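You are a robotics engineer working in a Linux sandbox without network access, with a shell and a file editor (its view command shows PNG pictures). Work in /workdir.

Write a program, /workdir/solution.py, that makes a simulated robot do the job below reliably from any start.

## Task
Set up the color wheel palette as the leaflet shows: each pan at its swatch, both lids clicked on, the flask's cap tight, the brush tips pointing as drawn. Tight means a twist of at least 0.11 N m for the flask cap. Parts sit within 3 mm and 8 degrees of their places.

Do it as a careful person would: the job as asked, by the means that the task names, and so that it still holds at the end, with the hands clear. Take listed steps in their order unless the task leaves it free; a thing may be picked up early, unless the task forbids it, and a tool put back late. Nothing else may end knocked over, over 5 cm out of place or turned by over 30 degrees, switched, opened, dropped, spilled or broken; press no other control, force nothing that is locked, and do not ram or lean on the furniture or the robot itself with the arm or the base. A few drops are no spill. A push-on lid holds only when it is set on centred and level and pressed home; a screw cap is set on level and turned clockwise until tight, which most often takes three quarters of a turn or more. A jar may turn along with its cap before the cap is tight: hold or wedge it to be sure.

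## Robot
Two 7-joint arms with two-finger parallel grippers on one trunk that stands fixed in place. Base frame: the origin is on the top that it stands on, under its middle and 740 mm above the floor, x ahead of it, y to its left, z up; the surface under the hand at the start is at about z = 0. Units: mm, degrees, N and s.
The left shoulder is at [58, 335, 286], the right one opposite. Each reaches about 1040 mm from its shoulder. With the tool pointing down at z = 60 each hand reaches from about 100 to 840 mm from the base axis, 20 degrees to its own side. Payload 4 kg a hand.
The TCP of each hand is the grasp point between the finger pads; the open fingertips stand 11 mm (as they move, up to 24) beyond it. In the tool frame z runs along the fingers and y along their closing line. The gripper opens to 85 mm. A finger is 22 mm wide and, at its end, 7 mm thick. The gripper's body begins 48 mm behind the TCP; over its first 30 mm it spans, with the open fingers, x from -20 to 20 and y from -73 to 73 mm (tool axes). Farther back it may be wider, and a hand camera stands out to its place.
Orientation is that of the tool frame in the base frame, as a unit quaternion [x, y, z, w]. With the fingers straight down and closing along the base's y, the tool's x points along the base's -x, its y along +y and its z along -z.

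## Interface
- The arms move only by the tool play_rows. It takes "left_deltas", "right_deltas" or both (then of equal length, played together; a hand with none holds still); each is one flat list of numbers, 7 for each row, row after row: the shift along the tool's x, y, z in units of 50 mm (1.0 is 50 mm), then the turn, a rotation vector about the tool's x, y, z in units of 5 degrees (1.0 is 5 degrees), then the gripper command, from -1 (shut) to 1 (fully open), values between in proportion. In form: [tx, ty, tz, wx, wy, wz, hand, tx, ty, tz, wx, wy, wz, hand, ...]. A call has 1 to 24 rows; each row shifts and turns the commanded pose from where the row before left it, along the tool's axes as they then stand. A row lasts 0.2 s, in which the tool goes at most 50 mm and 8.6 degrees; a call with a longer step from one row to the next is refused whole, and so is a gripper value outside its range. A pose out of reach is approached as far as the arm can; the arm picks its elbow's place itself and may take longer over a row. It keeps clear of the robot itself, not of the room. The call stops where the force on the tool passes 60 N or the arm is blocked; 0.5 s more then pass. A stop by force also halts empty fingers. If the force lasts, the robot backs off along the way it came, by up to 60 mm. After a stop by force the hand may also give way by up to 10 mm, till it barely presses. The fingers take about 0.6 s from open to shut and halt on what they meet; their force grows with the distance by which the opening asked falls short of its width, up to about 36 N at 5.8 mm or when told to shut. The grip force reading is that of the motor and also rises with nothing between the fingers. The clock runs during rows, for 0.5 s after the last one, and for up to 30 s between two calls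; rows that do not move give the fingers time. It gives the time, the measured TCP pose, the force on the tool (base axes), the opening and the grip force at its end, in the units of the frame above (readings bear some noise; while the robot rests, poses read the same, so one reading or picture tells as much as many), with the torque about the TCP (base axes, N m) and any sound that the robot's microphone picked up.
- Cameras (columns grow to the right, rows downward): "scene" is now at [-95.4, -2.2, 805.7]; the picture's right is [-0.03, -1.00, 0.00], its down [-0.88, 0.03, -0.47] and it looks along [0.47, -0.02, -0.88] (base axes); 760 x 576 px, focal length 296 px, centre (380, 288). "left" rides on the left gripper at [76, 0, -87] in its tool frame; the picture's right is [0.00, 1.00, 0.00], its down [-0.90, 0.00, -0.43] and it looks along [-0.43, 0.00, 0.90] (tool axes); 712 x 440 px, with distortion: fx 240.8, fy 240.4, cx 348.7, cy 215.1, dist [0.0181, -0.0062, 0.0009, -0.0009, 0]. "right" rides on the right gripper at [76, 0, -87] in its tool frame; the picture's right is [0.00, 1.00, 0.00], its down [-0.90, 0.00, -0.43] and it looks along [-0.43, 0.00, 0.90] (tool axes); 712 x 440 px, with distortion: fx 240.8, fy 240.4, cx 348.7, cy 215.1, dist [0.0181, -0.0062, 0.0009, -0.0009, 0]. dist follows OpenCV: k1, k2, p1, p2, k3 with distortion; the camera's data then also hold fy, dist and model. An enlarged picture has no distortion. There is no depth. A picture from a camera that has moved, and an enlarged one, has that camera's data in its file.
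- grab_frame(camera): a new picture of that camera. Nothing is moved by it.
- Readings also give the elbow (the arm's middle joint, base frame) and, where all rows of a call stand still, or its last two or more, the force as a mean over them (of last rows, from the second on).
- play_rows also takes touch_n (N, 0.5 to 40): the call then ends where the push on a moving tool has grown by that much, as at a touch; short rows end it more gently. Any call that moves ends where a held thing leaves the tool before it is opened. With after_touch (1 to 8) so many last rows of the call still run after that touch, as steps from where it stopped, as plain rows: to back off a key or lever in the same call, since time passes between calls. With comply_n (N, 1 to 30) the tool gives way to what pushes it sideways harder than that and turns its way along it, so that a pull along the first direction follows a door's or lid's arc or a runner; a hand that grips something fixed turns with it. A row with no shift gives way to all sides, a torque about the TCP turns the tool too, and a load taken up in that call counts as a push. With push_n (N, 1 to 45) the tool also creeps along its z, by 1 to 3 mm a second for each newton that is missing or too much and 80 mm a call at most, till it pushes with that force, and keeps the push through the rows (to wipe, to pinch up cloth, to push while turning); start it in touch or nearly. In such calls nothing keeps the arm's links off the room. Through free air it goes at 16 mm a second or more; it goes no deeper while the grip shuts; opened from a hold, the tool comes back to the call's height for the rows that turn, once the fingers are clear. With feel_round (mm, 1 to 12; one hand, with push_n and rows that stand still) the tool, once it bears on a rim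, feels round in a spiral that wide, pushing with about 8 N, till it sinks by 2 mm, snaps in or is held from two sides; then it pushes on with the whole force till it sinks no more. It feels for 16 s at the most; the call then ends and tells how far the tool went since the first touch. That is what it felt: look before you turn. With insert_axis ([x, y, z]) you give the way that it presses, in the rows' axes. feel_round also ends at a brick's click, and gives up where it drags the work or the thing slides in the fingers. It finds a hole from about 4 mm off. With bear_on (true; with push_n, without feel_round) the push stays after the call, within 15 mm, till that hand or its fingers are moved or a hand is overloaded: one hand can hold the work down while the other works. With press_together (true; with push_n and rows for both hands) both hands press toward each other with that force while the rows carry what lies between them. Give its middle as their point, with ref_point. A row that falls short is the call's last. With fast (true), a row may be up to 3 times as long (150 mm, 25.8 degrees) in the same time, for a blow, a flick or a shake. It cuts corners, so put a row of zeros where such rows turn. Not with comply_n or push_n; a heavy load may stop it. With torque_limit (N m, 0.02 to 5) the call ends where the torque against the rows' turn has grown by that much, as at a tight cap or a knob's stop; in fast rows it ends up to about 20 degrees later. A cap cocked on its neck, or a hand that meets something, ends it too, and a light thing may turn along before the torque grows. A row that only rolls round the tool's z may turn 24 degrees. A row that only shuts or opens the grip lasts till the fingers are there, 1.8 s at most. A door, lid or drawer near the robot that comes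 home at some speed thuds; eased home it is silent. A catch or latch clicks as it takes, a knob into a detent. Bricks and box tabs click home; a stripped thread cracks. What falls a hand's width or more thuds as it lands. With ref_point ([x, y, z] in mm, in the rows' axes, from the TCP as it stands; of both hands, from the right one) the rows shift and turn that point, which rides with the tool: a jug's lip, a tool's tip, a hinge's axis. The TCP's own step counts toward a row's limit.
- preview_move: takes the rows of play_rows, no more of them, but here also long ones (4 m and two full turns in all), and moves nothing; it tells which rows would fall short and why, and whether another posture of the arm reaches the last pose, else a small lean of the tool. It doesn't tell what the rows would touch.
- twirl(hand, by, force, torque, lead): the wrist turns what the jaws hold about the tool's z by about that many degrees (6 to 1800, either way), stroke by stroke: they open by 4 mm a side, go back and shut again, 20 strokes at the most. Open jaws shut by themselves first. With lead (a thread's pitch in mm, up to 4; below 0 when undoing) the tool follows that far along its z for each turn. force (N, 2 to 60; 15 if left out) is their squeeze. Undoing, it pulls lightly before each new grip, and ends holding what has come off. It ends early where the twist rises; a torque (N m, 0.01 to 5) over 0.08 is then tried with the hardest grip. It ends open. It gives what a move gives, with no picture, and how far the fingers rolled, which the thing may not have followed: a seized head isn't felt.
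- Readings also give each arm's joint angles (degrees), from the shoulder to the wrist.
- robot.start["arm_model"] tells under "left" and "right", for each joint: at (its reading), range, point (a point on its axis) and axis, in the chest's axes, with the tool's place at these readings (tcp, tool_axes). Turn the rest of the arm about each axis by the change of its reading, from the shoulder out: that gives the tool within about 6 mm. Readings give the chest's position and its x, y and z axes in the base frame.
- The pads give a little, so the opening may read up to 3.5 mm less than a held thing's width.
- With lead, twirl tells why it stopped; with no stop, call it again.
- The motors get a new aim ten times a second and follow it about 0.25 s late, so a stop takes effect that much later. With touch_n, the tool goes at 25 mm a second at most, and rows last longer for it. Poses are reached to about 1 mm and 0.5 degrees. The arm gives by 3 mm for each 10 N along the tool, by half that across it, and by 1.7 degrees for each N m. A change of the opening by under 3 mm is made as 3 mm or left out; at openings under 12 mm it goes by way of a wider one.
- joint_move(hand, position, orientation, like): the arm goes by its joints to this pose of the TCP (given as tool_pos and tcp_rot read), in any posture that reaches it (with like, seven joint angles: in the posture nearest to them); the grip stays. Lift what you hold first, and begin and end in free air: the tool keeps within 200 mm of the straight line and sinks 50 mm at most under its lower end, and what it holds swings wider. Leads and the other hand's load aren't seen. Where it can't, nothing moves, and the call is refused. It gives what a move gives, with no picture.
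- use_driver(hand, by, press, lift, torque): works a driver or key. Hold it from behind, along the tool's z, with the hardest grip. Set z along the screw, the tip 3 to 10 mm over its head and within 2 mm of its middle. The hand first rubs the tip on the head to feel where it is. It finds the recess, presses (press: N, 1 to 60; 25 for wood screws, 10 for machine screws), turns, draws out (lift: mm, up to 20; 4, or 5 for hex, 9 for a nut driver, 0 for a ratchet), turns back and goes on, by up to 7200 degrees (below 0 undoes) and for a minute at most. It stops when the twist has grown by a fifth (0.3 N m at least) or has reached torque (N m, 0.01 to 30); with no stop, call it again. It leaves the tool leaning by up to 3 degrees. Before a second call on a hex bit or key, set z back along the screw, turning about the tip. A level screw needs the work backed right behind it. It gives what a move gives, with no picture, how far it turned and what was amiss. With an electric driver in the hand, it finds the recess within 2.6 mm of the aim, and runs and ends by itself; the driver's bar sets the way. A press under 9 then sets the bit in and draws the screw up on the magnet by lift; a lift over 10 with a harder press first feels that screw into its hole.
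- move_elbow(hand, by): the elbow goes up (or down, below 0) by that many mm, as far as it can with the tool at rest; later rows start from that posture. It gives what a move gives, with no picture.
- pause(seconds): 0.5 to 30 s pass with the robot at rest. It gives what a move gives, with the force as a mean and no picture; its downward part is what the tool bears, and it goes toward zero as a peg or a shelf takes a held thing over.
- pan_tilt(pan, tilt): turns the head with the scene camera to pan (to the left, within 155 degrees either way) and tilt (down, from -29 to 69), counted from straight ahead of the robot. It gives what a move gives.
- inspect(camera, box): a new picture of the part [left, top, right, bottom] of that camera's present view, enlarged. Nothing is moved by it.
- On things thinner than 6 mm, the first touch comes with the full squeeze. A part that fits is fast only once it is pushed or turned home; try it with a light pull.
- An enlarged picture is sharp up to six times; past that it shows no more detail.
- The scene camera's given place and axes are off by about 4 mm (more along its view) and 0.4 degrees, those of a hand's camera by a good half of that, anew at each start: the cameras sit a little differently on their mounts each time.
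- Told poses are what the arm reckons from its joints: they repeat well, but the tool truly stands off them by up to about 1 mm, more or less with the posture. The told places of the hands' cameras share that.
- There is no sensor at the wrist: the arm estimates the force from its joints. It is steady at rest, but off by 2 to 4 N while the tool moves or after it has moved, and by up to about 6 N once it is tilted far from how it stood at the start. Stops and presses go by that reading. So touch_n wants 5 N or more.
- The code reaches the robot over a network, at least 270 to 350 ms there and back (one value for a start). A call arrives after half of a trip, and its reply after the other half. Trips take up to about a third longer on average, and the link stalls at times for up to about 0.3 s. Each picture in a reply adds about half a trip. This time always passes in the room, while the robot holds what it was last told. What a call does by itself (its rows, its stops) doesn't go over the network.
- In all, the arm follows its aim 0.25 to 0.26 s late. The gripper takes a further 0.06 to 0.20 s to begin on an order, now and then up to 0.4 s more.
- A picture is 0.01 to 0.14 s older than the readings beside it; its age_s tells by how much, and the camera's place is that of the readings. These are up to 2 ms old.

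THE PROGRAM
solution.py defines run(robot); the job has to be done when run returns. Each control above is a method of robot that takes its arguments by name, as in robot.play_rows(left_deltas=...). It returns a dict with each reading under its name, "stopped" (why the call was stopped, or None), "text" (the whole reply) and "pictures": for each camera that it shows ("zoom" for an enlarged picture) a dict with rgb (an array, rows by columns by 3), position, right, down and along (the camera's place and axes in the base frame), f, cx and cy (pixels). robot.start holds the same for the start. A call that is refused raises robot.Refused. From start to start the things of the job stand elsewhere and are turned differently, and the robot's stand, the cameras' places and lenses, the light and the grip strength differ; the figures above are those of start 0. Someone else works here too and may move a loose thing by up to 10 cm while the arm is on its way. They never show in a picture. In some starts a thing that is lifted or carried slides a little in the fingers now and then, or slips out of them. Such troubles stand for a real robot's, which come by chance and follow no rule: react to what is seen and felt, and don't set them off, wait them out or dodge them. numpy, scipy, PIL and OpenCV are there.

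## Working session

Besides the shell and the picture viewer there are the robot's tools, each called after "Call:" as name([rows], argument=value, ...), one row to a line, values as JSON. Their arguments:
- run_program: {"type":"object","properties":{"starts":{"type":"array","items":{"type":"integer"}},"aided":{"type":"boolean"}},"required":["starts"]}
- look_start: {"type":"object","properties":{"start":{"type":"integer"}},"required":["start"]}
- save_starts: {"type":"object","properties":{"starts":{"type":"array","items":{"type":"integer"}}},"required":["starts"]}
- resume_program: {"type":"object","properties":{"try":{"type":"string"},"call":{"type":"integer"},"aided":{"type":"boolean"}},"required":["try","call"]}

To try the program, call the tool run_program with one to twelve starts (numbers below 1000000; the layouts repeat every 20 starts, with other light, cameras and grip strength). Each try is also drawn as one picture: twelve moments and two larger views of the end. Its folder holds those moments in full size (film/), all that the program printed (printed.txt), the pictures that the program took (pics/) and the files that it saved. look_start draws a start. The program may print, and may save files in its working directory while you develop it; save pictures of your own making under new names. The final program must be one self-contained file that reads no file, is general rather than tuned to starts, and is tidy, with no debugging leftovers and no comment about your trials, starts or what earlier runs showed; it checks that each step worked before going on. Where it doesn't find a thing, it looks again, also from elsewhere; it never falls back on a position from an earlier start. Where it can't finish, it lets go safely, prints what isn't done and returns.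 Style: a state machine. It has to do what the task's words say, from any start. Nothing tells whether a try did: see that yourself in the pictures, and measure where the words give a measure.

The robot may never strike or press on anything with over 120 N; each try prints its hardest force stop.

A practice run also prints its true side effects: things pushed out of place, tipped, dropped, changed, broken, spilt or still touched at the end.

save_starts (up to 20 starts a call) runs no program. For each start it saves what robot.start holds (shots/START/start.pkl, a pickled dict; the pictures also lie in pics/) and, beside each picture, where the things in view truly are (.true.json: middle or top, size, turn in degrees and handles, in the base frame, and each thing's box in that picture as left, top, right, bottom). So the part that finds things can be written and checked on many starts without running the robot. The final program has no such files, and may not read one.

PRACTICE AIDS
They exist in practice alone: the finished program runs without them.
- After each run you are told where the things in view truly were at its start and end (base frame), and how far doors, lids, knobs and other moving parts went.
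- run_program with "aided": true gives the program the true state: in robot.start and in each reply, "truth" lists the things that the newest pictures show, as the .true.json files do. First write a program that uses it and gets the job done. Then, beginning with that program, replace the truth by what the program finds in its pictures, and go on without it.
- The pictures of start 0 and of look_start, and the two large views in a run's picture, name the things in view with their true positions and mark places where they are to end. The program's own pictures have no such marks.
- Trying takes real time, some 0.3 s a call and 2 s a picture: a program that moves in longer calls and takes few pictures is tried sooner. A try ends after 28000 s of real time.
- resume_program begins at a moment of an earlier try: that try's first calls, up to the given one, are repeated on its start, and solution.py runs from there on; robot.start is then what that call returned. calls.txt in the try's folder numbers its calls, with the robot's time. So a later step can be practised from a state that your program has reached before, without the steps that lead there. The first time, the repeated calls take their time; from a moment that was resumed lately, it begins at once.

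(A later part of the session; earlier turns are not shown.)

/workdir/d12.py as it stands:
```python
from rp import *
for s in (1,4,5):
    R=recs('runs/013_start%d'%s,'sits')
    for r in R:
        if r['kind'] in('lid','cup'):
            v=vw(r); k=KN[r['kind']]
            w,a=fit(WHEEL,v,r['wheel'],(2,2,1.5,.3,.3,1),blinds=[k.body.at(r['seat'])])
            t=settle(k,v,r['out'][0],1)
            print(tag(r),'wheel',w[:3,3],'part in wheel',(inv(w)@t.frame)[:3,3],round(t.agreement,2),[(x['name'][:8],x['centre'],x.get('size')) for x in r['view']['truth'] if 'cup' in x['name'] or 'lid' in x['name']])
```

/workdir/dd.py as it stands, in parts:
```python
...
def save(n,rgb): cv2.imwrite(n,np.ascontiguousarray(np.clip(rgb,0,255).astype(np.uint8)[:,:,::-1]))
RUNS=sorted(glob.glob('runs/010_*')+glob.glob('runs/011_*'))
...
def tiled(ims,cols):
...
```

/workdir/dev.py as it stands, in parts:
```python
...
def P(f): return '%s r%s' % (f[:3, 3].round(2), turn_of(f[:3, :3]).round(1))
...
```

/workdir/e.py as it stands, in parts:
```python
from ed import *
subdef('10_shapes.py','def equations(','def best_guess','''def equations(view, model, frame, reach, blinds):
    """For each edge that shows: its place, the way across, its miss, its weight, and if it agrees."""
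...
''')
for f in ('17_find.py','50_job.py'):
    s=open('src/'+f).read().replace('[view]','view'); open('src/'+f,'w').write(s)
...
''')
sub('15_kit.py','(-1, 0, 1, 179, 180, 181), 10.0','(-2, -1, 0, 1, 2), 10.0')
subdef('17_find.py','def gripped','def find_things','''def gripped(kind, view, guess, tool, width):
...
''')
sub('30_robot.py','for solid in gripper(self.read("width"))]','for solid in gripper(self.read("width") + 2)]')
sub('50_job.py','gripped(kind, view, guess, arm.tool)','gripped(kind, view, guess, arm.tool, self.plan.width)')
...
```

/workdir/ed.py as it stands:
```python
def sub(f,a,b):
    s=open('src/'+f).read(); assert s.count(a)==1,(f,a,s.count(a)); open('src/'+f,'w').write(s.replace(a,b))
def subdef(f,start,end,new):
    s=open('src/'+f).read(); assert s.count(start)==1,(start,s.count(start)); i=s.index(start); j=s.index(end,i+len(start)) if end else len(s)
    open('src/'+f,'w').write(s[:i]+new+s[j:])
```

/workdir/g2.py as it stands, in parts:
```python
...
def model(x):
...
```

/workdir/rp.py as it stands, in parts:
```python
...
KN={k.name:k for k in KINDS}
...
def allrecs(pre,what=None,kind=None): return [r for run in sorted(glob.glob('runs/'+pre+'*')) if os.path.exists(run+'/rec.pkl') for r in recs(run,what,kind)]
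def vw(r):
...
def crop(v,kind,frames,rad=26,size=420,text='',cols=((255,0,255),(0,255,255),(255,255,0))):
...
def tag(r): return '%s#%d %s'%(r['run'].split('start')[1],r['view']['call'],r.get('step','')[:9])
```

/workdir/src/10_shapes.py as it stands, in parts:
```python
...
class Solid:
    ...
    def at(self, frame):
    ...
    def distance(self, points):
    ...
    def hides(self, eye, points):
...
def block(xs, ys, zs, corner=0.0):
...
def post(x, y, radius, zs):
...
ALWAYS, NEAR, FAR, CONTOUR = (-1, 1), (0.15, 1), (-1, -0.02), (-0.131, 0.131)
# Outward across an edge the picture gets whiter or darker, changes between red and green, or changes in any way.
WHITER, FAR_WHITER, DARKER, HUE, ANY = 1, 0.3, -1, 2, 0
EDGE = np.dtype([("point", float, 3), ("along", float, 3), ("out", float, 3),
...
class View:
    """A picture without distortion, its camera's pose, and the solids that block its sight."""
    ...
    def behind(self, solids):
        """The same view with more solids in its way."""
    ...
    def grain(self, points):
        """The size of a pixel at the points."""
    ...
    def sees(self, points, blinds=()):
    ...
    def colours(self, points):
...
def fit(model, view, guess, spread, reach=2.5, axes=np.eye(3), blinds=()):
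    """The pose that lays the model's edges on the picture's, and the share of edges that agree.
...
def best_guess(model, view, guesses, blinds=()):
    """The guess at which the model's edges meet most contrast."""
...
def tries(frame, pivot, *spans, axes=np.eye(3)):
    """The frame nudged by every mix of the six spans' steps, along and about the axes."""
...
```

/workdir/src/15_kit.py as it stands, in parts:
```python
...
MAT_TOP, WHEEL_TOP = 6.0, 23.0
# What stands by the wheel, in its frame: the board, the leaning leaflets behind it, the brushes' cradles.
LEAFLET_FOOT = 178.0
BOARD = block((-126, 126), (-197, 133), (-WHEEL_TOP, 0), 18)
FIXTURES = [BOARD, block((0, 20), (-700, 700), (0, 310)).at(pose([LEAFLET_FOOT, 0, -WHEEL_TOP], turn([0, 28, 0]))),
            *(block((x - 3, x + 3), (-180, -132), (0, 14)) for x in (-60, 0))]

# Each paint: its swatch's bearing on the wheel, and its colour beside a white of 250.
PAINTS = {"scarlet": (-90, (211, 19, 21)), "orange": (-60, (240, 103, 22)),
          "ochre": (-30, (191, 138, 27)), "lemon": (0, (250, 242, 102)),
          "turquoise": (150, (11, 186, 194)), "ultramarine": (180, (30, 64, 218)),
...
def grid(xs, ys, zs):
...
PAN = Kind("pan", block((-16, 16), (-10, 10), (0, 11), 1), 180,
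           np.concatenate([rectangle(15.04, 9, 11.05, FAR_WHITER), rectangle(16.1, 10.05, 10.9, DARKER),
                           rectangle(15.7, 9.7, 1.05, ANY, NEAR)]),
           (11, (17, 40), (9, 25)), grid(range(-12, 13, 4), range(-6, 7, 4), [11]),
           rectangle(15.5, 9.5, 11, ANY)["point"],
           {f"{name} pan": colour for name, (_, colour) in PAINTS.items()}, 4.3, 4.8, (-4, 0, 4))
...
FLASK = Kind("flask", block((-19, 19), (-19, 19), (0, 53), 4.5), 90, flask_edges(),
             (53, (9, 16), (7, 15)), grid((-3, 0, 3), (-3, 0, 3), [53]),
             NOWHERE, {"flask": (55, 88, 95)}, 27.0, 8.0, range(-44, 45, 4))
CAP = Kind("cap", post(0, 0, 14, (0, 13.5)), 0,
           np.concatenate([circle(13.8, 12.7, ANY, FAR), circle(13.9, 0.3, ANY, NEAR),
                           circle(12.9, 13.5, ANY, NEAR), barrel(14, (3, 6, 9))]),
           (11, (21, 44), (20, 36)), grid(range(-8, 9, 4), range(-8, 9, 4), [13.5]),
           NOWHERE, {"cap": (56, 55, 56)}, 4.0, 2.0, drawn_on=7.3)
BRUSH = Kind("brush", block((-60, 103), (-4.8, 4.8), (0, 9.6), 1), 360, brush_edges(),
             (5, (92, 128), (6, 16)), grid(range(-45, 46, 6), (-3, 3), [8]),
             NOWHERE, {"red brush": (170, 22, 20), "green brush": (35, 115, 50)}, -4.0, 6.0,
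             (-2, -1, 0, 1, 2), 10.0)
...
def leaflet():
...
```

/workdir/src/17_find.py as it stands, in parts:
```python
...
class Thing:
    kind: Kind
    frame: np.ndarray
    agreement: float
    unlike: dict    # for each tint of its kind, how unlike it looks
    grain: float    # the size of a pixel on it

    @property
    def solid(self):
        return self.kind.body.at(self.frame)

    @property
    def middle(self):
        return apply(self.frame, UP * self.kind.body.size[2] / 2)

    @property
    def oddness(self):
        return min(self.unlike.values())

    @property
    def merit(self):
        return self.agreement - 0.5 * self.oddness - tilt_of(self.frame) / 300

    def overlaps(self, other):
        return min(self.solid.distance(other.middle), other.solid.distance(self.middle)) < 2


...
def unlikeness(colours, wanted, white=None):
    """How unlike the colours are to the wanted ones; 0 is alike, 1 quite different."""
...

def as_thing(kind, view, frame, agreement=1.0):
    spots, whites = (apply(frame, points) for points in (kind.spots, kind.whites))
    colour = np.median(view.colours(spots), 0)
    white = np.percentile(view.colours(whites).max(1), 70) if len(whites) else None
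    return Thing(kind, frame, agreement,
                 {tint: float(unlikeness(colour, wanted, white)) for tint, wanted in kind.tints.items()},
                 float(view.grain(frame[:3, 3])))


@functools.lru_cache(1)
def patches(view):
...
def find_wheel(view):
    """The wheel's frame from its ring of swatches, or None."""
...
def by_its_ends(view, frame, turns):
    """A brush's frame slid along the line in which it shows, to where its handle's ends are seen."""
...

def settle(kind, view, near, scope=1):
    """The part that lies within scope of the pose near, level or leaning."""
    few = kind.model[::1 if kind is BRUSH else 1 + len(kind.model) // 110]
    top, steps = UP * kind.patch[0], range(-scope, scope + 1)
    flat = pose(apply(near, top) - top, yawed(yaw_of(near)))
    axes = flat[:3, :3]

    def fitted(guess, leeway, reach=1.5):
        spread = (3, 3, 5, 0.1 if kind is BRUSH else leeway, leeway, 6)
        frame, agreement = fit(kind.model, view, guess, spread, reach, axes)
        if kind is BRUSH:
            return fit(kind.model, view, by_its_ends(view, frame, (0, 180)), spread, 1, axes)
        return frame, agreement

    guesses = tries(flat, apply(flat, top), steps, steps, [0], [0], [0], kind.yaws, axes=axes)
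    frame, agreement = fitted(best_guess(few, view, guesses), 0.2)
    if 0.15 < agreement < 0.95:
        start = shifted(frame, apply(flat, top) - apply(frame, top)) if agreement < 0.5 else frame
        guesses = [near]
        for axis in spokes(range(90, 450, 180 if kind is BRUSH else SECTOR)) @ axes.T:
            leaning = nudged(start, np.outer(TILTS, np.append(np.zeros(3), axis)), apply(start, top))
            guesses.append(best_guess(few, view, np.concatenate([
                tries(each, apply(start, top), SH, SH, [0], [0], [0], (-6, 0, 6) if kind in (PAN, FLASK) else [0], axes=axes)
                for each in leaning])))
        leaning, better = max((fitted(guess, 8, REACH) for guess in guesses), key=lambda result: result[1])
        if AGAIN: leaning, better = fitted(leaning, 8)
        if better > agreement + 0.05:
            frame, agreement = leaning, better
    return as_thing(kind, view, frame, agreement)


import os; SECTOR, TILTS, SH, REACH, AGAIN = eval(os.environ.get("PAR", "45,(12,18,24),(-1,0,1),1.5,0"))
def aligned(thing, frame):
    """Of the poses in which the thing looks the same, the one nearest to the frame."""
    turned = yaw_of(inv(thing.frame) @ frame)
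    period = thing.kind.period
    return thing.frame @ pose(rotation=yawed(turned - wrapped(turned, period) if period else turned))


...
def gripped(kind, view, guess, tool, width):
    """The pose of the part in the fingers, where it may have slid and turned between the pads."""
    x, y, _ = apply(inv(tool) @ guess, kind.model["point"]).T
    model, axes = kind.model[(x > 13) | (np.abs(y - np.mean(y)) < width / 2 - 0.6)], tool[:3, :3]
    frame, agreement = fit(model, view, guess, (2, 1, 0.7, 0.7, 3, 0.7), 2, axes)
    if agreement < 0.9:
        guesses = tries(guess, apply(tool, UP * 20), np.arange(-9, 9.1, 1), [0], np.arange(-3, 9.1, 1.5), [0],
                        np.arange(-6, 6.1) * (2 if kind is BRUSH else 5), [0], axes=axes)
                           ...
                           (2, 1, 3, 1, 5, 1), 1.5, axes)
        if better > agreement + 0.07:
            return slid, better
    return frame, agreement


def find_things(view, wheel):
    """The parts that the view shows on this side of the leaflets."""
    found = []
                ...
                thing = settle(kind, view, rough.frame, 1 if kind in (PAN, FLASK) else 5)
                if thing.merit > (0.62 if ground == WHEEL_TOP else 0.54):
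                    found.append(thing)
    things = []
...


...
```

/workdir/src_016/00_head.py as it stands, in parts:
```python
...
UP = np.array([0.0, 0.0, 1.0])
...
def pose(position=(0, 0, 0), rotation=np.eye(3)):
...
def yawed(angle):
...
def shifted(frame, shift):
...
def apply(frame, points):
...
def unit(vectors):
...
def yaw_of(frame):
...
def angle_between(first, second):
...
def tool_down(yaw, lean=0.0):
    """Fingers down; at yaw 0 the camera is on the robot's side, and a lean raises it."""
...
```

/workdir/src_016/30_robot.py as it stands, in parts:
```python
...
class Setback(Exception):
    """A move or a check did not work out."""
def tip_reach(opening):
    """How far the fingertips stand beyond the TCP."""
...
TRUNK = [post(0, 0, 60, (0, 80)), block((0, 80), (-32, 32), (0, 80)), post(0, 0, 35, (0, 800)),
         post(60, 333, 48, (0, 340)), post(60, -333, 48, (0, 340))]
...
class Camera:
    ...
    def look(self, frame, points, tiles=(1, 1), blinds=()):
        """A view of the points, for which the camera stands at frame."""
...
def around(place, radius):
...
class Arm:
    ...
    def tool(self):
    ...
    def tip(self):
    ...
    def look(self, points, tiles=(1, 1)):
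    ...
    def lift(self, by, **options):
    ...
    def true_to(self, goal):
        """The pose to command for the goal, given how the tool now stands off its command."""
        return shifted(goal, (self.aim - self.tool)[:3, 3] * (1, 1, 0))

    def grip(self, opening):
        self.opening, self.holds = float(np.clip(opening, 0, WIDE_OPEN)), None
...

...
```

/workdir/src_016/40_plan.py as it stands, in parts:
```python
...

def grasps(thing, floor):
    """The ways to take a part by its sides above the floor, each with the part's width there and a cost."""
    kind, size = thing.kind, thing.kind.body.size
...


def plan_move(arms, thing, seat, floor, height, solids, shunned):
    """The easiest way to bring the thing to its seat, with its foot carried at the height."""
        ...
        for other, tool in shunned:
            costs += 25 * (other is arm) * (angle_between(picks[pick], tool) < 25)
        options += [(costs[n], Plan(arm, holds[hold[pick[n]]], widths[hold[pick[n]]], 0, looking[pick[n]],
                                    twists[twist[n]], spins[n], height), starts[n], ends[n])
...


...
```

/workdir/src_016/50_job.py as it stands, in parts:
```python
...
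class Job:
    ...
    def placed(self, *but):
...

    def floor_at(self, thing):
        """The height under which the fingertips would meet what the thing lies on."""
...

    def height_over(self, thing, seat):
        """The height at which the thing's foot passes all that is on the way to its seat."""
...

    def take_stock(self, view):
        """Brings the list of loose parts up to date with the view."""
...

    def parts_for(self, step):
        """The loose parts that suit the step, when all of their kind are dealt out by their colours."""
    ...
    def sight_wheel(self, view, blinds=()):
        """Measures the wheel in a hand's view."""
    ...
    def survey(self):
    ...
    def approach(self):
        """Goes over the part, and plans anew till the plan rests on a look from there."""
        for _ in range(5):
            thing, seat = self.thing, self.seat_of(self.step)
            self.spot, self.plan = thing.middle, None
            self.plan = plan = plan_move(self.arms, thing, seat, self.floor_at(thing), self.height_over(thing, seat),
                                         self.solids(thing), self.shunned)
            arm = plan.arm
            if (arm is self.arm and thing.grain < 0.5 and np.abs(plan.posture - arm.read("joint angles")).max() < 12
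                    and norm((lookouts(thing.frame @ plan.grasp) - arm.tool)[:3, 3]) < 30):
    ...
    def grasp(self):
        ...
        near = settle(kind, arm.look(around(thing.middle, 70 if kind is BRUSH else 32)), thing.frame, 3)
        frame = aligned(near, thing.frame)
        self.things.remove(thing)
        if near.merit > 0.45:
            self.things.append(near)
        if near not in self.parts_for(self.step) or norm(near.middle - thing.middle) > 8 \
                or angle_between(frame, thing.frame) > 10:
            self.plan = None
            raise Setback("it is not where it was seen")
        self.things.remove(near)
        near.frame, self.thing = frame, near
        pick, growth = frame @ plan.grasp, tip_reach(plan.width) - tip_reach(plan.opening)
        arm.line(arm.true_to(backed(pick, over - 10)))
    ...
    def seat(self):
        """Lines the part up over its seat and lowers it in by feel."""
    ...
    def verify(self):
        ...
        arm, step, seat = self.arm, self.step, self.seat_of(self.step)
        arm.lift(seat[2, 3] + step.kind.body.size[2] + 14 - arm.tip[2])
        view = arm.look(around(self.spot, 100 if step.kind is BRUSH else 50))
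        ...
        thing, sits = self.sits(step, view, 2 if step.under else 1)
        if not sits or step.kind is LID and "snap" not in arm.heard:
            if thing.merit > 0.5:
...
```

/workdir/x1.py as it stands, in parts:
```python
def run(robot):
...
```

```bash
cd /workdir; PAR="45,(10,17,24),(-1.5,0,1.5),2,1" python a8.py v; for p in "45,(10,17,24),(-2,-1,0,1,2),2,1" "45,(10,17,24),(-2,0,2),2,1" "45,(10,17,24),(-1.5,0,1.5),3,1" "45,(10,17,24),(-1.5,0,1.5),2,0"; do echo $p; PAR=$p python a8.py; done
```

```text
[146, 79] [1, 7] 14s [0.63 0.97 1.  ]
9#10  black g0.66 tilt 18/0 agr 0.31 d11.2

6#79  ochre g0.25 tilt 0/22 agr 0.79 d2.5
2#474  umber g0.41 tilt 0/16 agr 0.97 d1.8
4#283  umber g0.32 tilt 20/28 agr 1.00 d2.7
7#112  viole g0.27 tilt 0/13 agr 1.00 d3.3
6#83 ochre pan ochre g0.14 tilt 16/22 agr 1.00 d0.2
6#94 ochre pan ochre g0.10 tilt 6/22 agr 0.61 d6.2
1#362 umber pan umber g0.11 tilt 12/19 agr 0.67 d8.0
45,(10,17,24),(-2,-1,0,1,2),2,1
[146, 79] [2, 7] 20s [0.61 0.97 1.  ]
45,(10,17,24),(-2,0,2),2,1
[146, 79] [2, 6] 14s [0.59 0.97 1.  ]
45,(10,17,24),(-1.5,0,1.5),3,1
[146, 79] [2, 7] 14s [0.63 0.97 1.  ]
45,(10,17,24),(-1.5,0,1.5),2,0
[146, 79] [1, 9] 13s [0.6  0.97 1.  ]
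```

```bash
cd /workdir; python - <<'E'
from ed import *
subdef('17_find.py','def settle(','def aligned(','''def settle(kind, view, near, scope=1):
    """The part that lies within scope of the pose near, level or leaning."""
    few = kind.model[::1 if kind is BRUSH else 1 + len(kind.model) // 110]
    top, steps = UP * kind.patch[0], range(-scope, scope + 1)
    flat = pose(apply(near, top) - top, yawed(yaw_of(near)))
    axes = flat[:3, :3]

    def fitted(guess, leeway, reach=1.5):
        spread = (3, 3, 5, 0.1 if kind is BRUSH else leeway, leeway, 6)
        frame, agreement = fit(kind.model, view, guess, spread, reach, axes)
        if kind is BRUSH:
            return fit(kind.model, view, by_its_ends(view, frame, (0, 180)), spread, 1, axes)
        return frame, agreement

    def leaning(start, bearing):
        shifts, yaws = (-1.5, 0, 1.5), (-6, 0, 6) if kind in (PAN, FLASK) else [0]
        return best_guess(few, view, tries(start, apply(start, top), shifts, shifts, [0], [0], (10, 17, 24), yaws,
                                           axes=axes @ yawed(bearing)))

    guesses = tries(flat, apply(flat, top), steps, steps, [0], [0], [0], kind.yaws, axes=axes)
    frame, agreement = fitted(best_guess(few, view, guesses), 0.2)
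    if 0.15 < agreement < 0.95:
        start = shifted(frame, apply(flat, top) - apply(frame, top)) if agreement < 0.5 else frame
        guesses = [near, *(leaning(start, bearing) for bearing in range(0, 360, 180 if kind is BRUSH else 45))]
        best, _ = max((fitted(guess, 8, 2) for guess in guesses), key=lambda result: result[1])
        best, better = fitted(best, 8)
        if better > agreement + 0.05:
            frame, agreement = best, better
    return as_thing(kind, view, frame, agreement, 85 if kind is PAN else 50)


''')
subdef('17_find.py','def as_thing(','@functools.lru_cache(1)','''def as_thing(kind, view, frame, agreement=1.0, percentile=50):
    """The part with its colour judged; a high percentile leaves out what lies in shadow."""
    spots, whites = (apply(frame, points) for points in (kind.spots, kind.whites))
    colour = np.percentile(view.colours(spots), percentile, axis=0)
    white = np.percentile(view.colours(whites).max(1), 70) if len(whites) else None
    return Thing(kind, frame, agreement,
                 {tint: float(unlikeness(colour, wanted, white)) for tint, wanted in kind.tints.items()},
                 float(view.grain(frame[:3, 3])))


''')
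sub('17_find.py','''                if thing.merit > (0.62 if ground == WHEEL_TOP else 0.54):
''','''                if thing.merit > (0.62 if ground == WHEEL_TOP else 0.54) and thing.shows_in(view):
''')
sub('17_find.py','''    def overlaps(self, other):''','''    def shows_in(self, view):
        return view.sees(apply(self.frame, self.kind.spots)).all()

    def overlaps(self, other):''')
sub('10_shapes.py','''# Outward across an edge the picture gets whiter or darker, changes between red and green, or changes in any way.
WHITER, FAR_WHITER, DARKER, HUE, ANY = 1, 0.3, -1, 2, 0''','''# Outward across an edge the picture gets whiter or darker, changes between red and green, or changes in any way.
WHITER, MUCH_WHITER, DARKER, HUE, ANY = 1, 0.3, -1, 2, 0''')
sub('15_kit.py','FAR_WHITER','MUCH_WHITER')
sub('15_kit.py','''# What stands by the wheel, in its frame: the board, the leaning leaflets behind it, the brushes' cradles.
LEAFLET_FOOT = 178.0
BOARD = block((-126, 126), (-197, 133), (-WHEEL_TOP, 0), 18)
''','''LEAFLET_FOOT = 178.0
# In the wheel's frame: what parts may lie on, from the mat up to the rims of the wells.
BOARD = block((-126, 126), (-197, 133), (-WHEEL_TOP, 0), 18)
TERRACES = [block((-133, 167), (-373, 307), (-WHEEL_TOP, MAT_TOP - WHEEL_TOP)), BOARD, post(0, 0, 108, (0, 4.5))]
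# What the hands keep clear of: the board, the leaning leaflets behind it, the brushes' cradles.
''')
sub('15_kit.py','''

# Each paint: its''','''


def ground_under(points, wheel):
    """The height of the highest terrace at each point or close beside it."""
    local, heights = apply(inv(wheel), points), 0
    for solid in TERRACES:
        local[..., 2] = solid.frame[2, 3]
        heights = np.where(solid.distance(local) < 2, WHEEL_TOP + solid.frame[2, 3] + solid.size[2], heights)
    return heights


# Each paint: its''')
subdef('40_plan.py','def grasps(','def plan_move(','''def grasps(thing, wheel):
    """The ways to take a part by its sides above the ground, each with the part's width there and a cost."""
    kind, size = thing.kind, thing.kind.body.size
    found, highest = [], 4 if kind is BRUSH else size[2] - 2
    for yaw, lean in itertools.product(range(0, 360, 180 if kind is BRUSH else 90 if kind.period else 20),
                                       (0, 10, 20, 30, 40, -10, -20)):
        width, axes = size[0 if yaw % 180 == 90 else 1], tool_down(yaw, lean)
        corners = grid((-11, 11), np.outer((-1, 1), (width / 2, width / 2 + 13)).ravel(), [0]) @ axes.T
        usual = min(kind.hold + max(-corners[:, 2].min() - 1, 0), highest)
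        corners = apply(thing.frame, corners + UP * usual)
        extra = max((ground_under(corners, wheel) + 1.3 - corners[:, 2]).max(), 0) / thing.frame[2, 2]
        if usual + extra <= highest:
            cost = abs(lean) * (3 if kind in (CAP, BRUSH) else 0.8) + 12 * (width > size[1]) + 5 * extra
            found.append((pose(UP * (usual + extra) - axes[:, 2] * tip_reach(width), axes), width, cost))
    if not found:
        raise Setback("the fingers cannot get at it")
    return [np.array(column) for column in zip(*found)]


''')
sub('40_plan.py','def plan_move(arms, thing, seat, floor, height, solids, shunned):','def plan_move(arms, thing, seat, wheel, height, solids, shunned):')
sub('40_plan.py','grasps(thing, floor)\n','grasps(thing, wheel)\n')
sub('40_plan.py','''            costs += 25 * (other is arm) * (angle_between(picks[pick], tool) < 25)
''','''            costs += 15 * (other is arm) * (angle_between(picks[pick], tool) < 25)
            costs += 10 * (np.abs(picks[pick, :3, 1] @ tool[:3, 1]) > 0.85)
''')
subdef('50_job.py','    def floor_at(','    def height_over(','')
sub('50_job.py','''plan_move(self.arms, thing, seat, self.floor_at(thing), self.height_over(thing, seat),''','''plan_move(self.arms, thing, seat, self.wheel, self.height_over(thing, seat),''')
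sub('30_robot.py','(self.aim - self.tool)[:3, 3] * (1, 1, 0))','(self.aim - self.tool)[:3, 3])')
E
python a8.py; grep -n "true_to" src/*.py
```

```text
[146, 79] [1, 6] 14s [0.62 0.97 1.  ]
src/30_robot.py:159:    def true_to(self, goal):
src/50_job.py:292:        arm.line(arm.true_to(backed(pick, over - 10)))
src/50_job.py:293:        arm.line(arm.true_to(backed(pick, -growth - 3)), step=4, touch_n=TOUCH)
src/50_job.py:297:        arm.line(arm.true_to(backed(pick, higher)))
src/50_job.py:318:                arm.line(arm.true_to(shifted(goal, UP * 4)))
src/50_job.py:319:                arm.line(arm.true_to(goal), step=2)
src/50_job.py:322:            arm.line(*(arm.true_to(self.over_seat(height)) for height in (kind.sunk + 1, -6)), step=1.5, touch_n=TOUCH)
src/50_job.py:342:        arm.line(arm.true_to(self.upright(top - 28, 0)), step=1.5, touch_n=LID_PUSH)
src/50_job.py:354:            arm.line(arm.true_to(upright), step=3)
```

```bash
cd /workdir; python - <<'E'
from ed import *
subdef('30_robot.py','    def true_to(','    def grip(','''    def true_to(self, goal):
        """The pose to command for the goal, given how the tool now stands off its command beyond its play in z."""
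        off = (self.aim - self.tool)[:3, 3]
        return shifted(goal, off - UP * np.clip(off[2], -1, 1))

''')
E
python lg.py 016_start7 "cap" 2>/dev/null| grep -v "wheel" | cut -c1-220 | head -60; python lg.py 016_start7 "violet" SEAT 2>/dev/null| grep -v "wheel" | cut -c1-220 | head -40
```

```text
== APPROACH flask's cap (real 465 cpu 53)
 plan right thing [ 382.17 -195.14 4.9 ] yaw 59.9 tilt 0.0 agr 0.94 odd 0.04 lean -0 w 28/42 spin 0 h 88 q [-26. 36. -72. 115. 40. 59. 55.]
 #576 r n2 p[339.5, 123.5, 161.8] F[0.9, 0.4, -0.7] w44.8 t1001
 #577 r n1 p[339.3, 123.8, 161.3] F[0.5, 0.2, -0.8] w84.7 t1002
 #578 joint_move r n0 p[381.8, -195.3, 163.8] F[0.5, -0.7, -0.7] w84.7 t1006
 plan right thing [ 382.25 -194.26 5.81] yaw 53.6 tilt 0.0 agr 0.97 odd 0.02 lean -0 w 28/42 spin 6 h 88 q [-26. 36. -72. 115. 40. 59. 48.]
== GRASP flask's cap (real 471 cpu 55)
 #580 r n5 p[381.8, -194.6, 57.2] F[0.2, 0.0, -0.7] w42.0 t1010
 near [ 382.52 -194.33 5.81] yaw 55.0 tilt 0.0 agr 0.86 odd 0.19 moved [ 0.3 -0.1 0. ] 0.0
 #582 r n1 p[382.5, -194.5, 46.9] F[0.2, -0.8, -1.0] w42.0 t1012
 #583 r n5 {'touch_n': 7.0} p[383.3, -194.5, 28.4] F[1.1, 0.3, -0.3] w42.0 t1013
 #584 r n1 p[382.6, -194.4, 33.1] F[0.2, -0.2, -0.3] w42.0 t1014
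 #585 r n1 p[382.5, -194.2, 32.8] F[0.4, 0.0, -0.4] w27.9 t1016
== CARRY flask's cap (real 474 cpu 55)
 #586 r n7 p[382.5, -193.7, 115.4] F[-0.2, -0.9, -0.8] w27.9 t1018
 #587 r n13 p[338.1, 123.6, 112.7] F[1.1, 0.1, -0.6] w27.9 t1022
== SEAT flask's cap (real 477 cpu 55)
 held [-0.26 0. 24.18] dr [ 0. -22.2 0. ] d [-0.25 0. -2.81] agr 0.93
 off seat [-1.06 0.54 14.79] r[-19.3 11.6 0.1]
!! SETBACK SEAT it has slid too far in the fingers
== RECOVER flask's cap (real 478 cpu 55)
 #589 r n1 p[338.2, 123.5, 114.2] F[0.3, 0.0, -0.4] w27.9 t1024
 #590 r n13 p[382.2, -195.3, 114.9] F[0.2, -1.2, -0.5] w27.9 t1027
 #591 r n24 {'touch_n': 7.0} p[382.9, -194.9, 45.5] F[0.1, 0.0, 0.6] w27.9 t1033
 #592 r n7 {'touch_n': 7.0} p[382.8, -194.9, 32.9] F[0.3, -0.3, 0.9] w27.9 t1035 stop row 7 (right hand): TOUCH
 #593 r n1 p[383.1, -194.9, 32.9] F[0.5, -0.4, 0.1] w34.8 t1036
 #594 r n4 p[383.0, -195.0, 163.6] F[0.0, 0.0, -1.1] w34.8 t1038
 #595 r n1 p[382.9, -195.0, 163.2] F[-0.2, -0.1, -1.5] w85.1 t1040
== SEARCH flask's cap (real 486 cpu 55)
 #596 joint_move r n0 p[449.9, -250.4, 220.4] F[0.9, -1.4, -1.2] w85.1 t1044
== CHOOSE flask's cap (real 490 cpu 56)
== APPROACH flask's cap (real 490 cpu 56)
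 plan right thing [ 382.02 -193.88 -0.08] yaw -179.5 tilt 0.0 agr 0.96 odd 0.00 lean -0 w 28/42 spin -1 h 88 q [-26. 36. -73. 115. 41. 60. 94.]
 #601 joint_move r n0 p[382.1, -194.0, 164.0] F[0.7, -0.6, -0.6] w85.1 t1050
 plan right thing [ 382.71 -194.91 6.13] yaw 118.3 tilt 0.0 agr 0.98 odd 0.05 lean -0 w 28/42 spin 2 h 88 q [-26. 36. -72. 115. 40. 59. 93.]
== GRASP flask's cap (real 493 cpu 58)
 #603 r n5 p[382.6, -194.6, 57.1] F[0.8, -1.3, 0.1] w41.6 t1054
 near [ 382.79 -194.98 6.36] yaw 118.2 tilt 0.0 agr 0.87 odd 0.04 moved [ 0.1 -0.1 0.2] 0.0
 #605 r n1 p[382.1, -194.9, 47.5] F[0.9, -0.8, 0.0] w41.6 t1055
 #606 r n5 {'touch_n': 7.0} p[383.4, -195.3, 29.0] F[1.6, 0.7, 0.2] w41.6 t1057
 #607 r n1 p[383.4, -195.1, 33.9] F[1.5, -0.2, -1.0] w41.6 t1058
 #608 r n1 p[383.0, -195.1, 33.6] F[0.8, 0.0, -0.3] w27.9 t1060
== CARRY flask's cap (real 496 cpu 58)
 #609 r n7 p[382.2, -194.5, 115.4] F[0.1, -0.3, 0.1] w27.9 t1062
 #610 r n13 p[337.8, 124.4, 115.2] F[1.1, -1.6, -0.5] w27.9 t1065
== SEAT flask's cap (real 499 cpu 58)
 held [ 0.04 0.12 27.3 ] dr [ 0. -0.3 0. ] d [-0.25 0.12 0.07] agr 0.98
 off seat [ 0.83 0.62 13.88] r[-0.5 0.2 0.4]
 #612 r n1 p[339.6, 123.1, 110.6] F[0.3, -0.8, -0.7] w27.9 t1067
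 #613 r n3 p[338.4, 123.9, 106.4] F[1.6, -0.6, -0.1] w27.9 t1069
 held [-0.41 0.4 27.42] dr [ 0.1 -0.3 0. ] d [-0.45 0.27 0.11] agr 0.98
 off seat [ 0.18 -0.01 5.09] r[-0.5 0.4 0.4]
 #615 r n9 {'touch_n': 7.0} p[339.4, 123.8, 101.0] F[0.8, 0.1, 0.6] w27.9 t1072 stop row 9 (right hand): TOUCH
 down [-0.22 -0.62 -0.31] r[-0.1 0. 0.4]
 down [-0.22 -0.62 -0.31] r[-0.1 0. 0.4]
== SCREW flask's cap (real 504 cpu 58)
 keys ['stopped', 'text', 'clock', 'chest position', 'chest axes', 'head pan, tilt', 'fingers rolled', 'strokes', 'truth', 'pictures'] 720.0
 #616 twirl r n0 p[339.0, 124.0, 96.7] F[0.6, -1.6, 0.0] w42.0 t1121 fingers rolled: 720.0 | strokes: 5
 keys ['stopped', 'text', 'clock', 'chest position', 'chest axes', 'head pan, tilt', 'fingers rolled', 'strokes', 'truth', 'pictures'] 339.0
 #617 twirl r n0 p[340.2, 122.9, 95.1] F[0.4, 0.2, -0.7] w42.0 t1162 fingers rolled: 339.0 | strokes: 5 | stopped: the twist at the wrist rose to the torque asked for
== SEAT violet pan (real 130 cpu 19)
 held [ 0.58 0.65 28.8 ] dr [ 0. -0.2 -0. ] d [-0.34 0.65 -0.04] agr 0.96
 off seat [-0.69 -0.44 28.51] r[0.2 0.4 0.1]
 #163 l n1 p[264.5, 79.2, 64.9] F[1.4, 1.8, -0.5] w19.9 t288
 #164 l n3 p[265.3, 78.8, 61.7] F[1.1, 1.8, 0.4] w19.9 t289
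 held [ 1.24 0.87 28.81] dr [-0. 0.1 0.1] d [0.66 0.22 0.01] agr 1.00
 off seat [0.04 0.64 9.84] r[-0. -0.2 0.1]
 #166 l n1 p[264.7, 80.1, 66.1] F[2.6, 2.1, -0.3] w19.9 t291
 #167 l n3 p[265.1, 78.8, 62.8] F[3.0, 1.5, 0.2] w19.9 t292
 held [ 1.14 0.74 28.91] dr [ 0. 0.1 -0. ] d [-0.1 -0.12 0.09] agr 1.00
 off seat [ 0.22 0.58 10.99] r[-0. -0.2 0.1]
 #169 l n1 p[264.6, 80.1, 65.7] F[1.5, 2.4, -0.1] w19.9 t294
 #170 l n3 p[264.8, 78.8, 62.4] F[-0.2, 2.5, -0.5] w19.9 t295
 held [ 0.98 0.63 29.04] dr [ 0. -0. -0.] d [-0.16 -0.11 0.13] agr 1.00
 off seat [ 0.16 0.53 10.58] r[0.2 0.2 0. ]
 #172 l n1 p[264.6, 79.1, 65.7] F[0.3, 1.2, -0.3] w19.9 t297
 #173 l n3 p[265.7, 78.9, 62.6] F[-0.1, 2.4, -0.5] w19.9 t298
 held [ 1.19 0.52 29.07] dr [ 0. -0. 0.] d [ 0.22 -0.11 0.03] agr 1.00
 off seat [-0.68 0.94 10.75] r[0.2 0.2 0. ]
 #175 l n1 p[264.4, 79.7, 66.6] F[0.3, 1.6, -0.4] w19.9 t300
 #176 l n3 p[265.1, 79.5, 62.3] F[1.3, 1.8, -1.0] w19.6 t302
 held [ 1.23 0.57 28.94] dr [ 0. -0.1 -0. ] d [ 0.04 0.05 -0.13] agr 1.00
 off seat [-0.38 0.09 10.37] r[0.3 0.3 0.1]
 #178 l n1 p[264.8, 79.5, 66.5] F[1.0, 2.4, -0.3] w19.6 t303
 #179 l n3 p[265.0, 78.8, 62.3] F[1.5, 1.3, 1.3] w19.6 t305
 held [ 1.27 0.82 28.9 ] dr [0. 0. 0.] d [ 0.04 0.25 -0.04] agr 1.00
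 off seat [ 0.09 0.64 10.41] r[0.3 0.3 0. ]
 #181 l n1 p[264.6, 79.1, 66.8] F[0.0, 2.6, 0.2] w19.6 t306
 #182 l n3 p[264.9, 79.3, 62.7] F[0.5, 1.7, 1.8] w19.6 t308
 held [ 1.19 0.61 28.92] dr [ 0. 0. -0.] d [-0.08 -0.21 0.02] agr 1.00
 off seat [-0.19 0.34 10.85] r[0.3 0.3 0. ]
 #184 l n1 p[264.4, 79.6, 66.6] F[0.3, 2.2, 1.0] w19.6 t309
 #185 l n3 p[264.7, 79.4, 63.0] F[-0.5, 2.0, 0.4] w19.6 t311
 held [ 0.85 0.25 28.89] dr [0. 0. 0.] d [-0.34 -0.36 -0.03] agr 1.00
 off seat [-0.2 0.29 11.32] r[ 0.3 0.3 -0. ]
 #187 l n1 p[265.0, 79.4, 66.2] F[-0.2, 1.9, 1.8] w19.6 t312
 #188 l n3 p[265.0, 79.7, 62.6] F[0.8, 2.7, 1.1] w19.6 t314
 held [ 1.08 0.59 28.94] dr [ 0. 0. -0.] d [0.23 0.34 0.05] agr 0.95
 off seat [-0.42 0.08 10.62] r[0.4 0.2 0. ]
 #190 l n1 p[264.6, 79.7, 66.9] F[1.6, 2.4, 0.5] w19.6 t315
```

```bash
cd /workdir; cat > a9.py <<'E'
from rp import *
ims=[]
for r in allrecs('016','held','cap')+allrecs('013','held','cap'):
    v=vw(r); f,a=r['out']; g=r['guess']; f0,a0=fit(CAP.model,v,g,(2,1,.7,.7,3,.7),2,r['tool'][:3,:3])
    if len(ims)<12 and (angle_between(f,g)>2 or a<.9 or 'start7' in r['run']): ims.append(crop(v,CAP,[f,g],rad=24,size=350,text=tag(r)+' %.2f %.0f (%.2f)'%(a,angle_between(f,g),a0)))
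save('v/d5.png',tiled(ims,4))
E
python a9.py
```

```text
(no output)
```

View /workdir/v/d5.png

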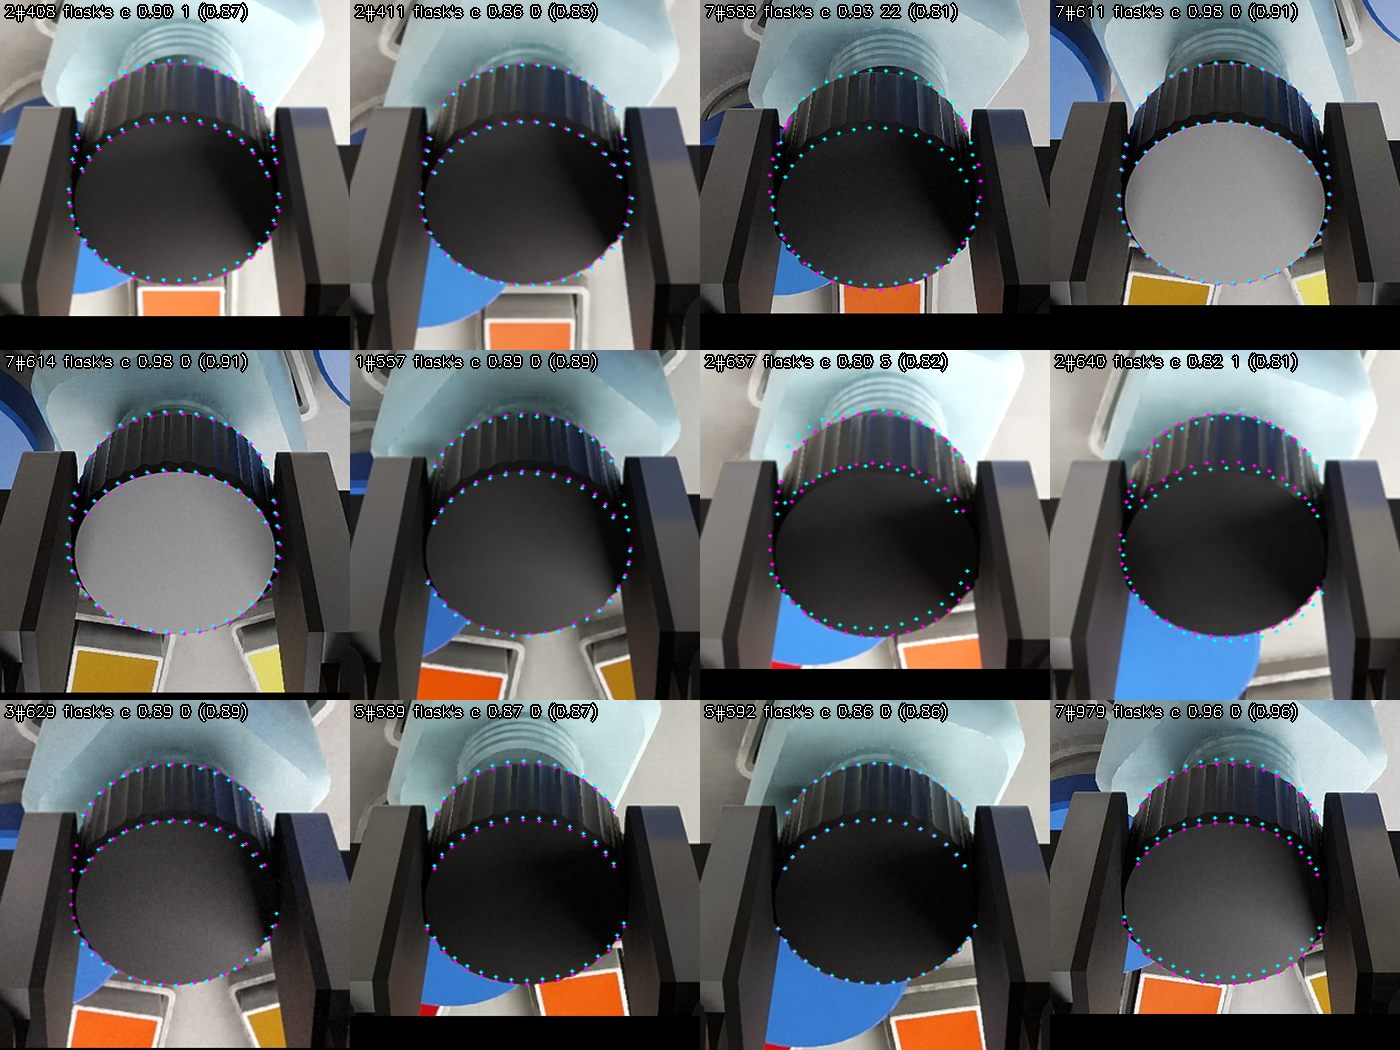

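```bash
cd /workdir; python - <<'E'
from ed import *
sub('17_find.py','if better > agreement + 0.07:','if better > agreement + (0.07 if kind.period else 0.2):')
sub('17_find.py','''    @property
    def oddness(self):
        return min(self.unlike.values())
''','''    @property
    def tint(self):
        return min(self.unlike, key=self.unlike.get)

    @property
    def oddness(self):
        return self.unlike[self.tint]
''')
subdef('50_job.py','    def take_stock(','    def parts_for(','''    def is_placed(self, thing, view):
        """Whether the view's thing is a part that sits in its seat, be it misjudged in its depth."""
        beyond = thing.middle + 60 * unit(thing.middle - view.eye)
        steps = [step for step in self.steps if step.placed is not None]
        return any(solid.distance(thing.middle) < 2 or thing.tint == step.tint and solid.hides(view.eye, beyond)
                   for step, solid in zip(steps, self.placed()))

    def take_stock(self, view):
        """Brings the list of loose parts up to date with the view."""
        found = [thing for thing in find_things(view, self.wheel) if not self.is_placed(thing, view)]
        for old in self.things:
            new = next((thing for thing in found if thing.overlaps(old)), None)
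            if new is None and old.shows_in(view.behind([*self.placed(), *TRUNK])):
                old = settle(old.kind, view, old.frame, 8)
                if old.merit > 0.45 and not any(old.overlaps(thing) for thing in found):
                    found.append(old)
            elif new is None:
                found.append(old)
            elif new.kind is old.kind and old.grain < 0.7 * new.grain \\
                    and norm(new.middle - old.middle) < 4 + 12 * new.grain:
                new.frame, new.grain = old.frame, old.grain
        self.things = found

''')
sub('50_job.py','''        for _ in range(5):
            thing, seat''','''        for looks in range(5):
            thing, seat''')
sub('50_job.py','arm is self.arm and thing.grain < 0.5 and','looks and arm is self.arm and')
sub('50_job.py','''        frame = aligned(near, thing.frame)
        self.things.remove(thing)
        if near.merit > 0.45:
            self.things.append(near)
        if near not in self.parts_for(self.step) or norm(near.middle - thing.middle) > 8 \\
                or angle_between(frame, thing.frame) > 10:
            self.plan = None
            raise Setback("it is not where it was seen")
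        self.things.remove(near)
        near.frame, self.thing = frame, near
        pick, growth = frame @ plan.grasp,''','''        self.things.remove(thing)
        frame, there = aligned(near, thing.frame), near.agreement > 0.5 and near.unlike[self.step.tint] < 0.9
        if not there or norm(near.middle - thing.middle) > 8 or angle_between(frame, thing.frame) > 10:
            self.things.extend([near] * there)
            self.plan = None if self.step.setbacks < 2 else plan
            raise Setback("it is not where it was seen")
        thing.frame = frame
        pick, growth = frame @ plan.grasp,''')
subdef('50_job.py','''        arm.lift(seat[2, 3] + step.kind.body.size[2] + 14''','''        if not sits or''','''        for height in (14, 80):
            arm.lift(seat[2, 3] + step.kind.body.size[2] + height - arm.tip[2])
            view = arm.look(around(self.spot, 100 if step.kind is BRUSH else 50))
            self.sight_wheel(view, [step.kind.body.at(seat)])
            thing, sits = self.sits(step, view, 2 if step.under else 1)
            if sits:
                break
''')
E
cat > a10.py <<'E'
from rp import *
o=[]
for r in allrecs('016','stock'):
    if r['view']['call']>60: continue
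    v=vw(r)
    for a in (30,60,90,120,150):
        f=r['wheel']@pose(rotation=yawed(a))@pose([88,0,0])
        if v.sees(apply(f,PAN.spots)).all():
            th=settle(PAN,v,f,8); o.append((round(th.merit,2),round(th.agreement,2),round(th.oddness,2),round(th.grain,2)))
print(len(o),sorted(o)[::-1][:12])
# agreement of near views
for k in KN:
    x=[r['out'][1] for r in allrecs('016','near',k)+allrecs('013','near',k)]; print(k,len(x),np.sort(x)[:6].round(2))
E
python a10.py
```

```text
34 [(np.float64(0.48), np.float64(0.63), 0.3, 0.64), (np.float64(0.46), np.float64(0.7), 0.42, 0.66), (np.float64(0.46), np.float64(0.65), 0.38, 0.35), (np.float64(0.44), np.float64(0.61), 0.34, 0.64), (np.float64(0.43), np.float64(0.66), 0.37, 0.62), (np.float64(0.42), np.float64(0.6), 0.33, 0.61), (np.float64(0.42), np.float64(0.6), 0.32, 0.61), (np.float64(0.41), np.float64(0.6), 0.38, 0.66), (np.float64(0.4), np.float64(0.59), 0.31, 0.65), (np.float64(0.39), np.float64(0.58), 0.32, 0.62), (np.float64(0.37), np.float64(0.65), 0.4, 0.64), (np.float64(0.37), np.float64(0.55), 0.33, 0.35)]
pan 193 [0.   0.01 0.09 0.1  0.31 0.63]
cup 25 [0.87 0.88 0.89 0.9  0.9  0.92]
lid 33 [0.01 0.81 0.85 0.89 0.9  0.91]
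flask 12 [0.94 0.95 0.95 0.95 0.96 0.96]
cap 13 [0.71 0.72 0.77 0.8  0.82 0.86]
brush 33 [0.72 0.76 0.8  0.81 0.81 0.81]
```

```bash
cd /workdir; python - <<'E'
from ed import *
sub('50_job.py','''            self.plan = None if self.step.setbacks < 2 else plan
''','')
sub('50_job.py','old.merit > 0.45','old.merit > 0.52')
sub('40_plan.py','''            costs += 15 * (other is arm) * (angle_between(picks[pick], tool) < 25)
            costs += 10 * (np.abs(picks[pick, :3, 1] @ tool[:3, 1]) > 0.85)
''','''            alike = (15 * (other is arm) * (angle_between(picks, tool) < 25)
                     + 10 * (np.abs(picks[:, :3, 1] @ tool[:3, 1]) > 0.85))
            costs += (alike * (norm((picks - tool)[:, :3, 3], axis=1) < 30))[pick]
''')
E
./mk.sh dev.py; ls *.py | tr '\n' ' '; cat d9.py | head -30; cat p3.py
```

```text
a1.py a10.py a2.py a3.py a4.py a5.py a6.py a7.py a8.py a9.py c1.py d1.py d10.py d11.py d12.py d2.py d3.py d4.py d5.py d6.py d7.py d8.py d9.py dd.py dev.py dv.py e.py e1.py e2.py e3.py e4.py e5.py e6.py ed.py g1.py g2.py g3.py g4.py k1.py lg.py lib0.py lib1.py m1.py m2.py m3.py p1.py p2.py p3.py q1.py q2.py rp.py solution.py t1.py tile.py x1.py from rp import *
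ims=[]
for run,call,pl in (('013_start2',230,(268,117)),('013_start3',None,None),('013_start7',None,None)):
    R=recs('runs/'+run)
    for i,r in enumerate(R):
        if r['what']=='sits' and r['kind']=='pan' and (abs((r['out'][0]-r['seat'])[2,3])>2.2 or norm((r['out'][0]-r['seat'])[:2,3])>2.2):
            v=vw(r); t=settle(PAN,v,r['seat'],2); print(tag(r),'sits',(inv(r['seat'])@t.frame)[:3,3],tilt_of(t.frame),t.agreement)
            ims.append(crop(v,PAN,[t.frame],rad=36,size=300,text=tag(r)))
            s=next(x for x in R[i:] if x['what']=='stock'); v=vw(s)
            old=[f for k,f in s['things'] if norm((f-r['seat'])[:2,3])<25]
            new=[t for t in find_things(v,s['wheel']) if norm((t.frame-r['seat'])[:2,3])<25]
            print('   old',[((inv(r['seat'])@f)[:3,3],round(tilt_of(f),1)) for f in old],'new',[(t.kind.name,(inv(r['seat'])@t.frame)[:3,3],round(tilt_of(t.frame),1),round(t.agreement,2),round(t.grain,2)) for t in new])
            ims.append(crop(v,PAN,[t.frame for t in new] or [r['seat']],rad=36,size=300,text=tag(s)))
save('v/d5.png',tiled(ims,6))
from rp import *
import time, multiprocessing as mp
class R: pass
rb=R(); rb.start=pickle.load(open('shots/0/start.pkl','rb')); arms=[Arm(rb,s) for s in ('left','right')]
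def one(a):
    kn,x,y,seed=a; rng=np.random.default_rng(seed)
    W=pose([rng.choice([290,340]),rng.choice([-77,23,123]),23])
    S=leaflet(); c=[s for s in S if s.kind.name==kn]; st=c[rng.integers(len(c))]; k=st.kind
    seat=lambda s: W@(s.under.seat@s.seat if s.under else s.seat)
    placed=[s.kind.body.at(seat(s)) for s in S[:S.index(st)]]
    th=Thing(k,pose([x,y,3+k.raised],yawed(rng.uniform(0,360))),1,{},0.2)
    fixed=TRUNK+[s.at(W) for s in FIXTURES]
    if min(s.distance(th.solid.skin(10)).min() for s in fixed)<8: return ' '
    try: p=plan_move(arms,th,seat(st),3,max(50,seat(st)[2,3]+20,75*(k is not PAN)),fixed+placed,[])
    except Setback: return '#'
    lean=abs(np.degrees(np.arcsin(p.grasp[2,0])))
    return '.' if lean<1 else '%d'%round(lean/10)
if __name__=='__main__':
  with mp.Pool() as P:
    for kn in sys.argv[1:]:
        ys=range(600,-1,-25) if kn=='pan' else range(0,-601,-25); xs=range(475,0,-25)
        o=P.map(one,[(kn,x,y,x*1000+abs(y)) for x in xs for y in ys])
        print(kn,ys)
        for i,x in enumerate(xs): print('%3d '%x+' '.join(o[i*len(ys):(i+1)*len(ys)]))
```

```bash
cd /workdir; mkdir -p old; mv d1.py d2.py d3.py d4.py d5.py d6.py d7.py d9.py d10.py d11.py d12.py e.py e?.py g?.py k1.py m?.py q?.py t1.py x1.py p1.py a1.py a2.py a5.py a7.py a10.py old/; cat > s1.py <<'E'
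"""find_things on the scene views of all runs, against the truth"""
from rp import *
import time, multiprocessing as mp
def one(run):
    out,truth=survey(run); k=[k for k in out if len(out[k])>=6][0]
    v=View(out[k]); t0=time.process_time(); w=find_wheel(v); T=find_things(v,w); s='%s %s n%d %.1fs'%(run[5:],k,len(T),time.process_time()-t0)
    from collections import Counter
    c=Counter(t.tint for t in T); want=Counter(st.tint for st in leaflet())
    s+=' miss %s extra %s'%(dict(want-c),dict(c-want))
    for t in T:
        n=[x for x in truth if norm((t.middle-x['centre'])[:2])<22 and t.kind.name in x['name']]
        if n and t.kind is PAN and not any(x['name'].startswith(t.tint[:-4]) for x in n): s+=' WRONG %s/%s'%(t.tint,n[0]['name'])
    return s+' minmerit %.2f'%min(t.merit for t in T)
with mp.Pool(2) as P: print(*P.map(one,RUNS),sep='\n')
E
python s1.py
```

```text
010_start20 scene n20 7.1s miss {} extra {} minmerit 0.81
010_start21 scene n19 5.9s miss {'umber pan': 1} extra {} minmerit 0.73
010_start22 scene n20 5.9s miss {} extra {} minmerit 0.83
010_start23 scene n20 5.9s miss {} extra {} minmerit 0.78
010_start24 scene n20 4.7s miss {} extra {} minmerit 0.80
010_start25 scene n19 4.9s miss {'cup': 1} extra {} minmerit 0.75
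010_start26 scene n20 5.1s miss {} extra {} minmerit 0.79
010_start27 scene n19 5.8s miss {'umber pan': 1} extra {} minmerit 0.84
010_start28 scene n19 6.2s miss {'cup': 1} extra {} minmerit 0.79
010_start29 scene n20 4.9s miss {} extra {} minmerit 0.78
011_start30 scene n19 6.2s miss {'cup': 1} extra {} minmerit 0.85
011_start31 scene n20 6.0s miss {} extra {} minmerit 0.57
011_start32 scene n20 5.3s miss {} extra {} minmerit 0.74
011_start33 scene n20 4.5s miss {} extra {} minmerit 0.83
011_start34 scene n20 5.9s miss {} extra {} minmerit 0.73
011_start35 scene n20 5.5s miss {} extra {} minmerit 0.77
011_start36 scene n20 5.2s miss {} extra {} minmerit 0.73
011_start37 scene n20 4.6s miss {} extra {} minmerit 0.75
011_start38 scene n20 4.8s miss {} extra {} minmerit 0.78
011_start39 scene n20 5.2s miss {} extra {} minmerit 0.68
011_start45 scene n19 4.9s miss {'cup': 1} extra {} minmerit 0.78
011_start47 scene n19 4.5s miss {'umber pan': 1} extra {} minmerit 0.81
```

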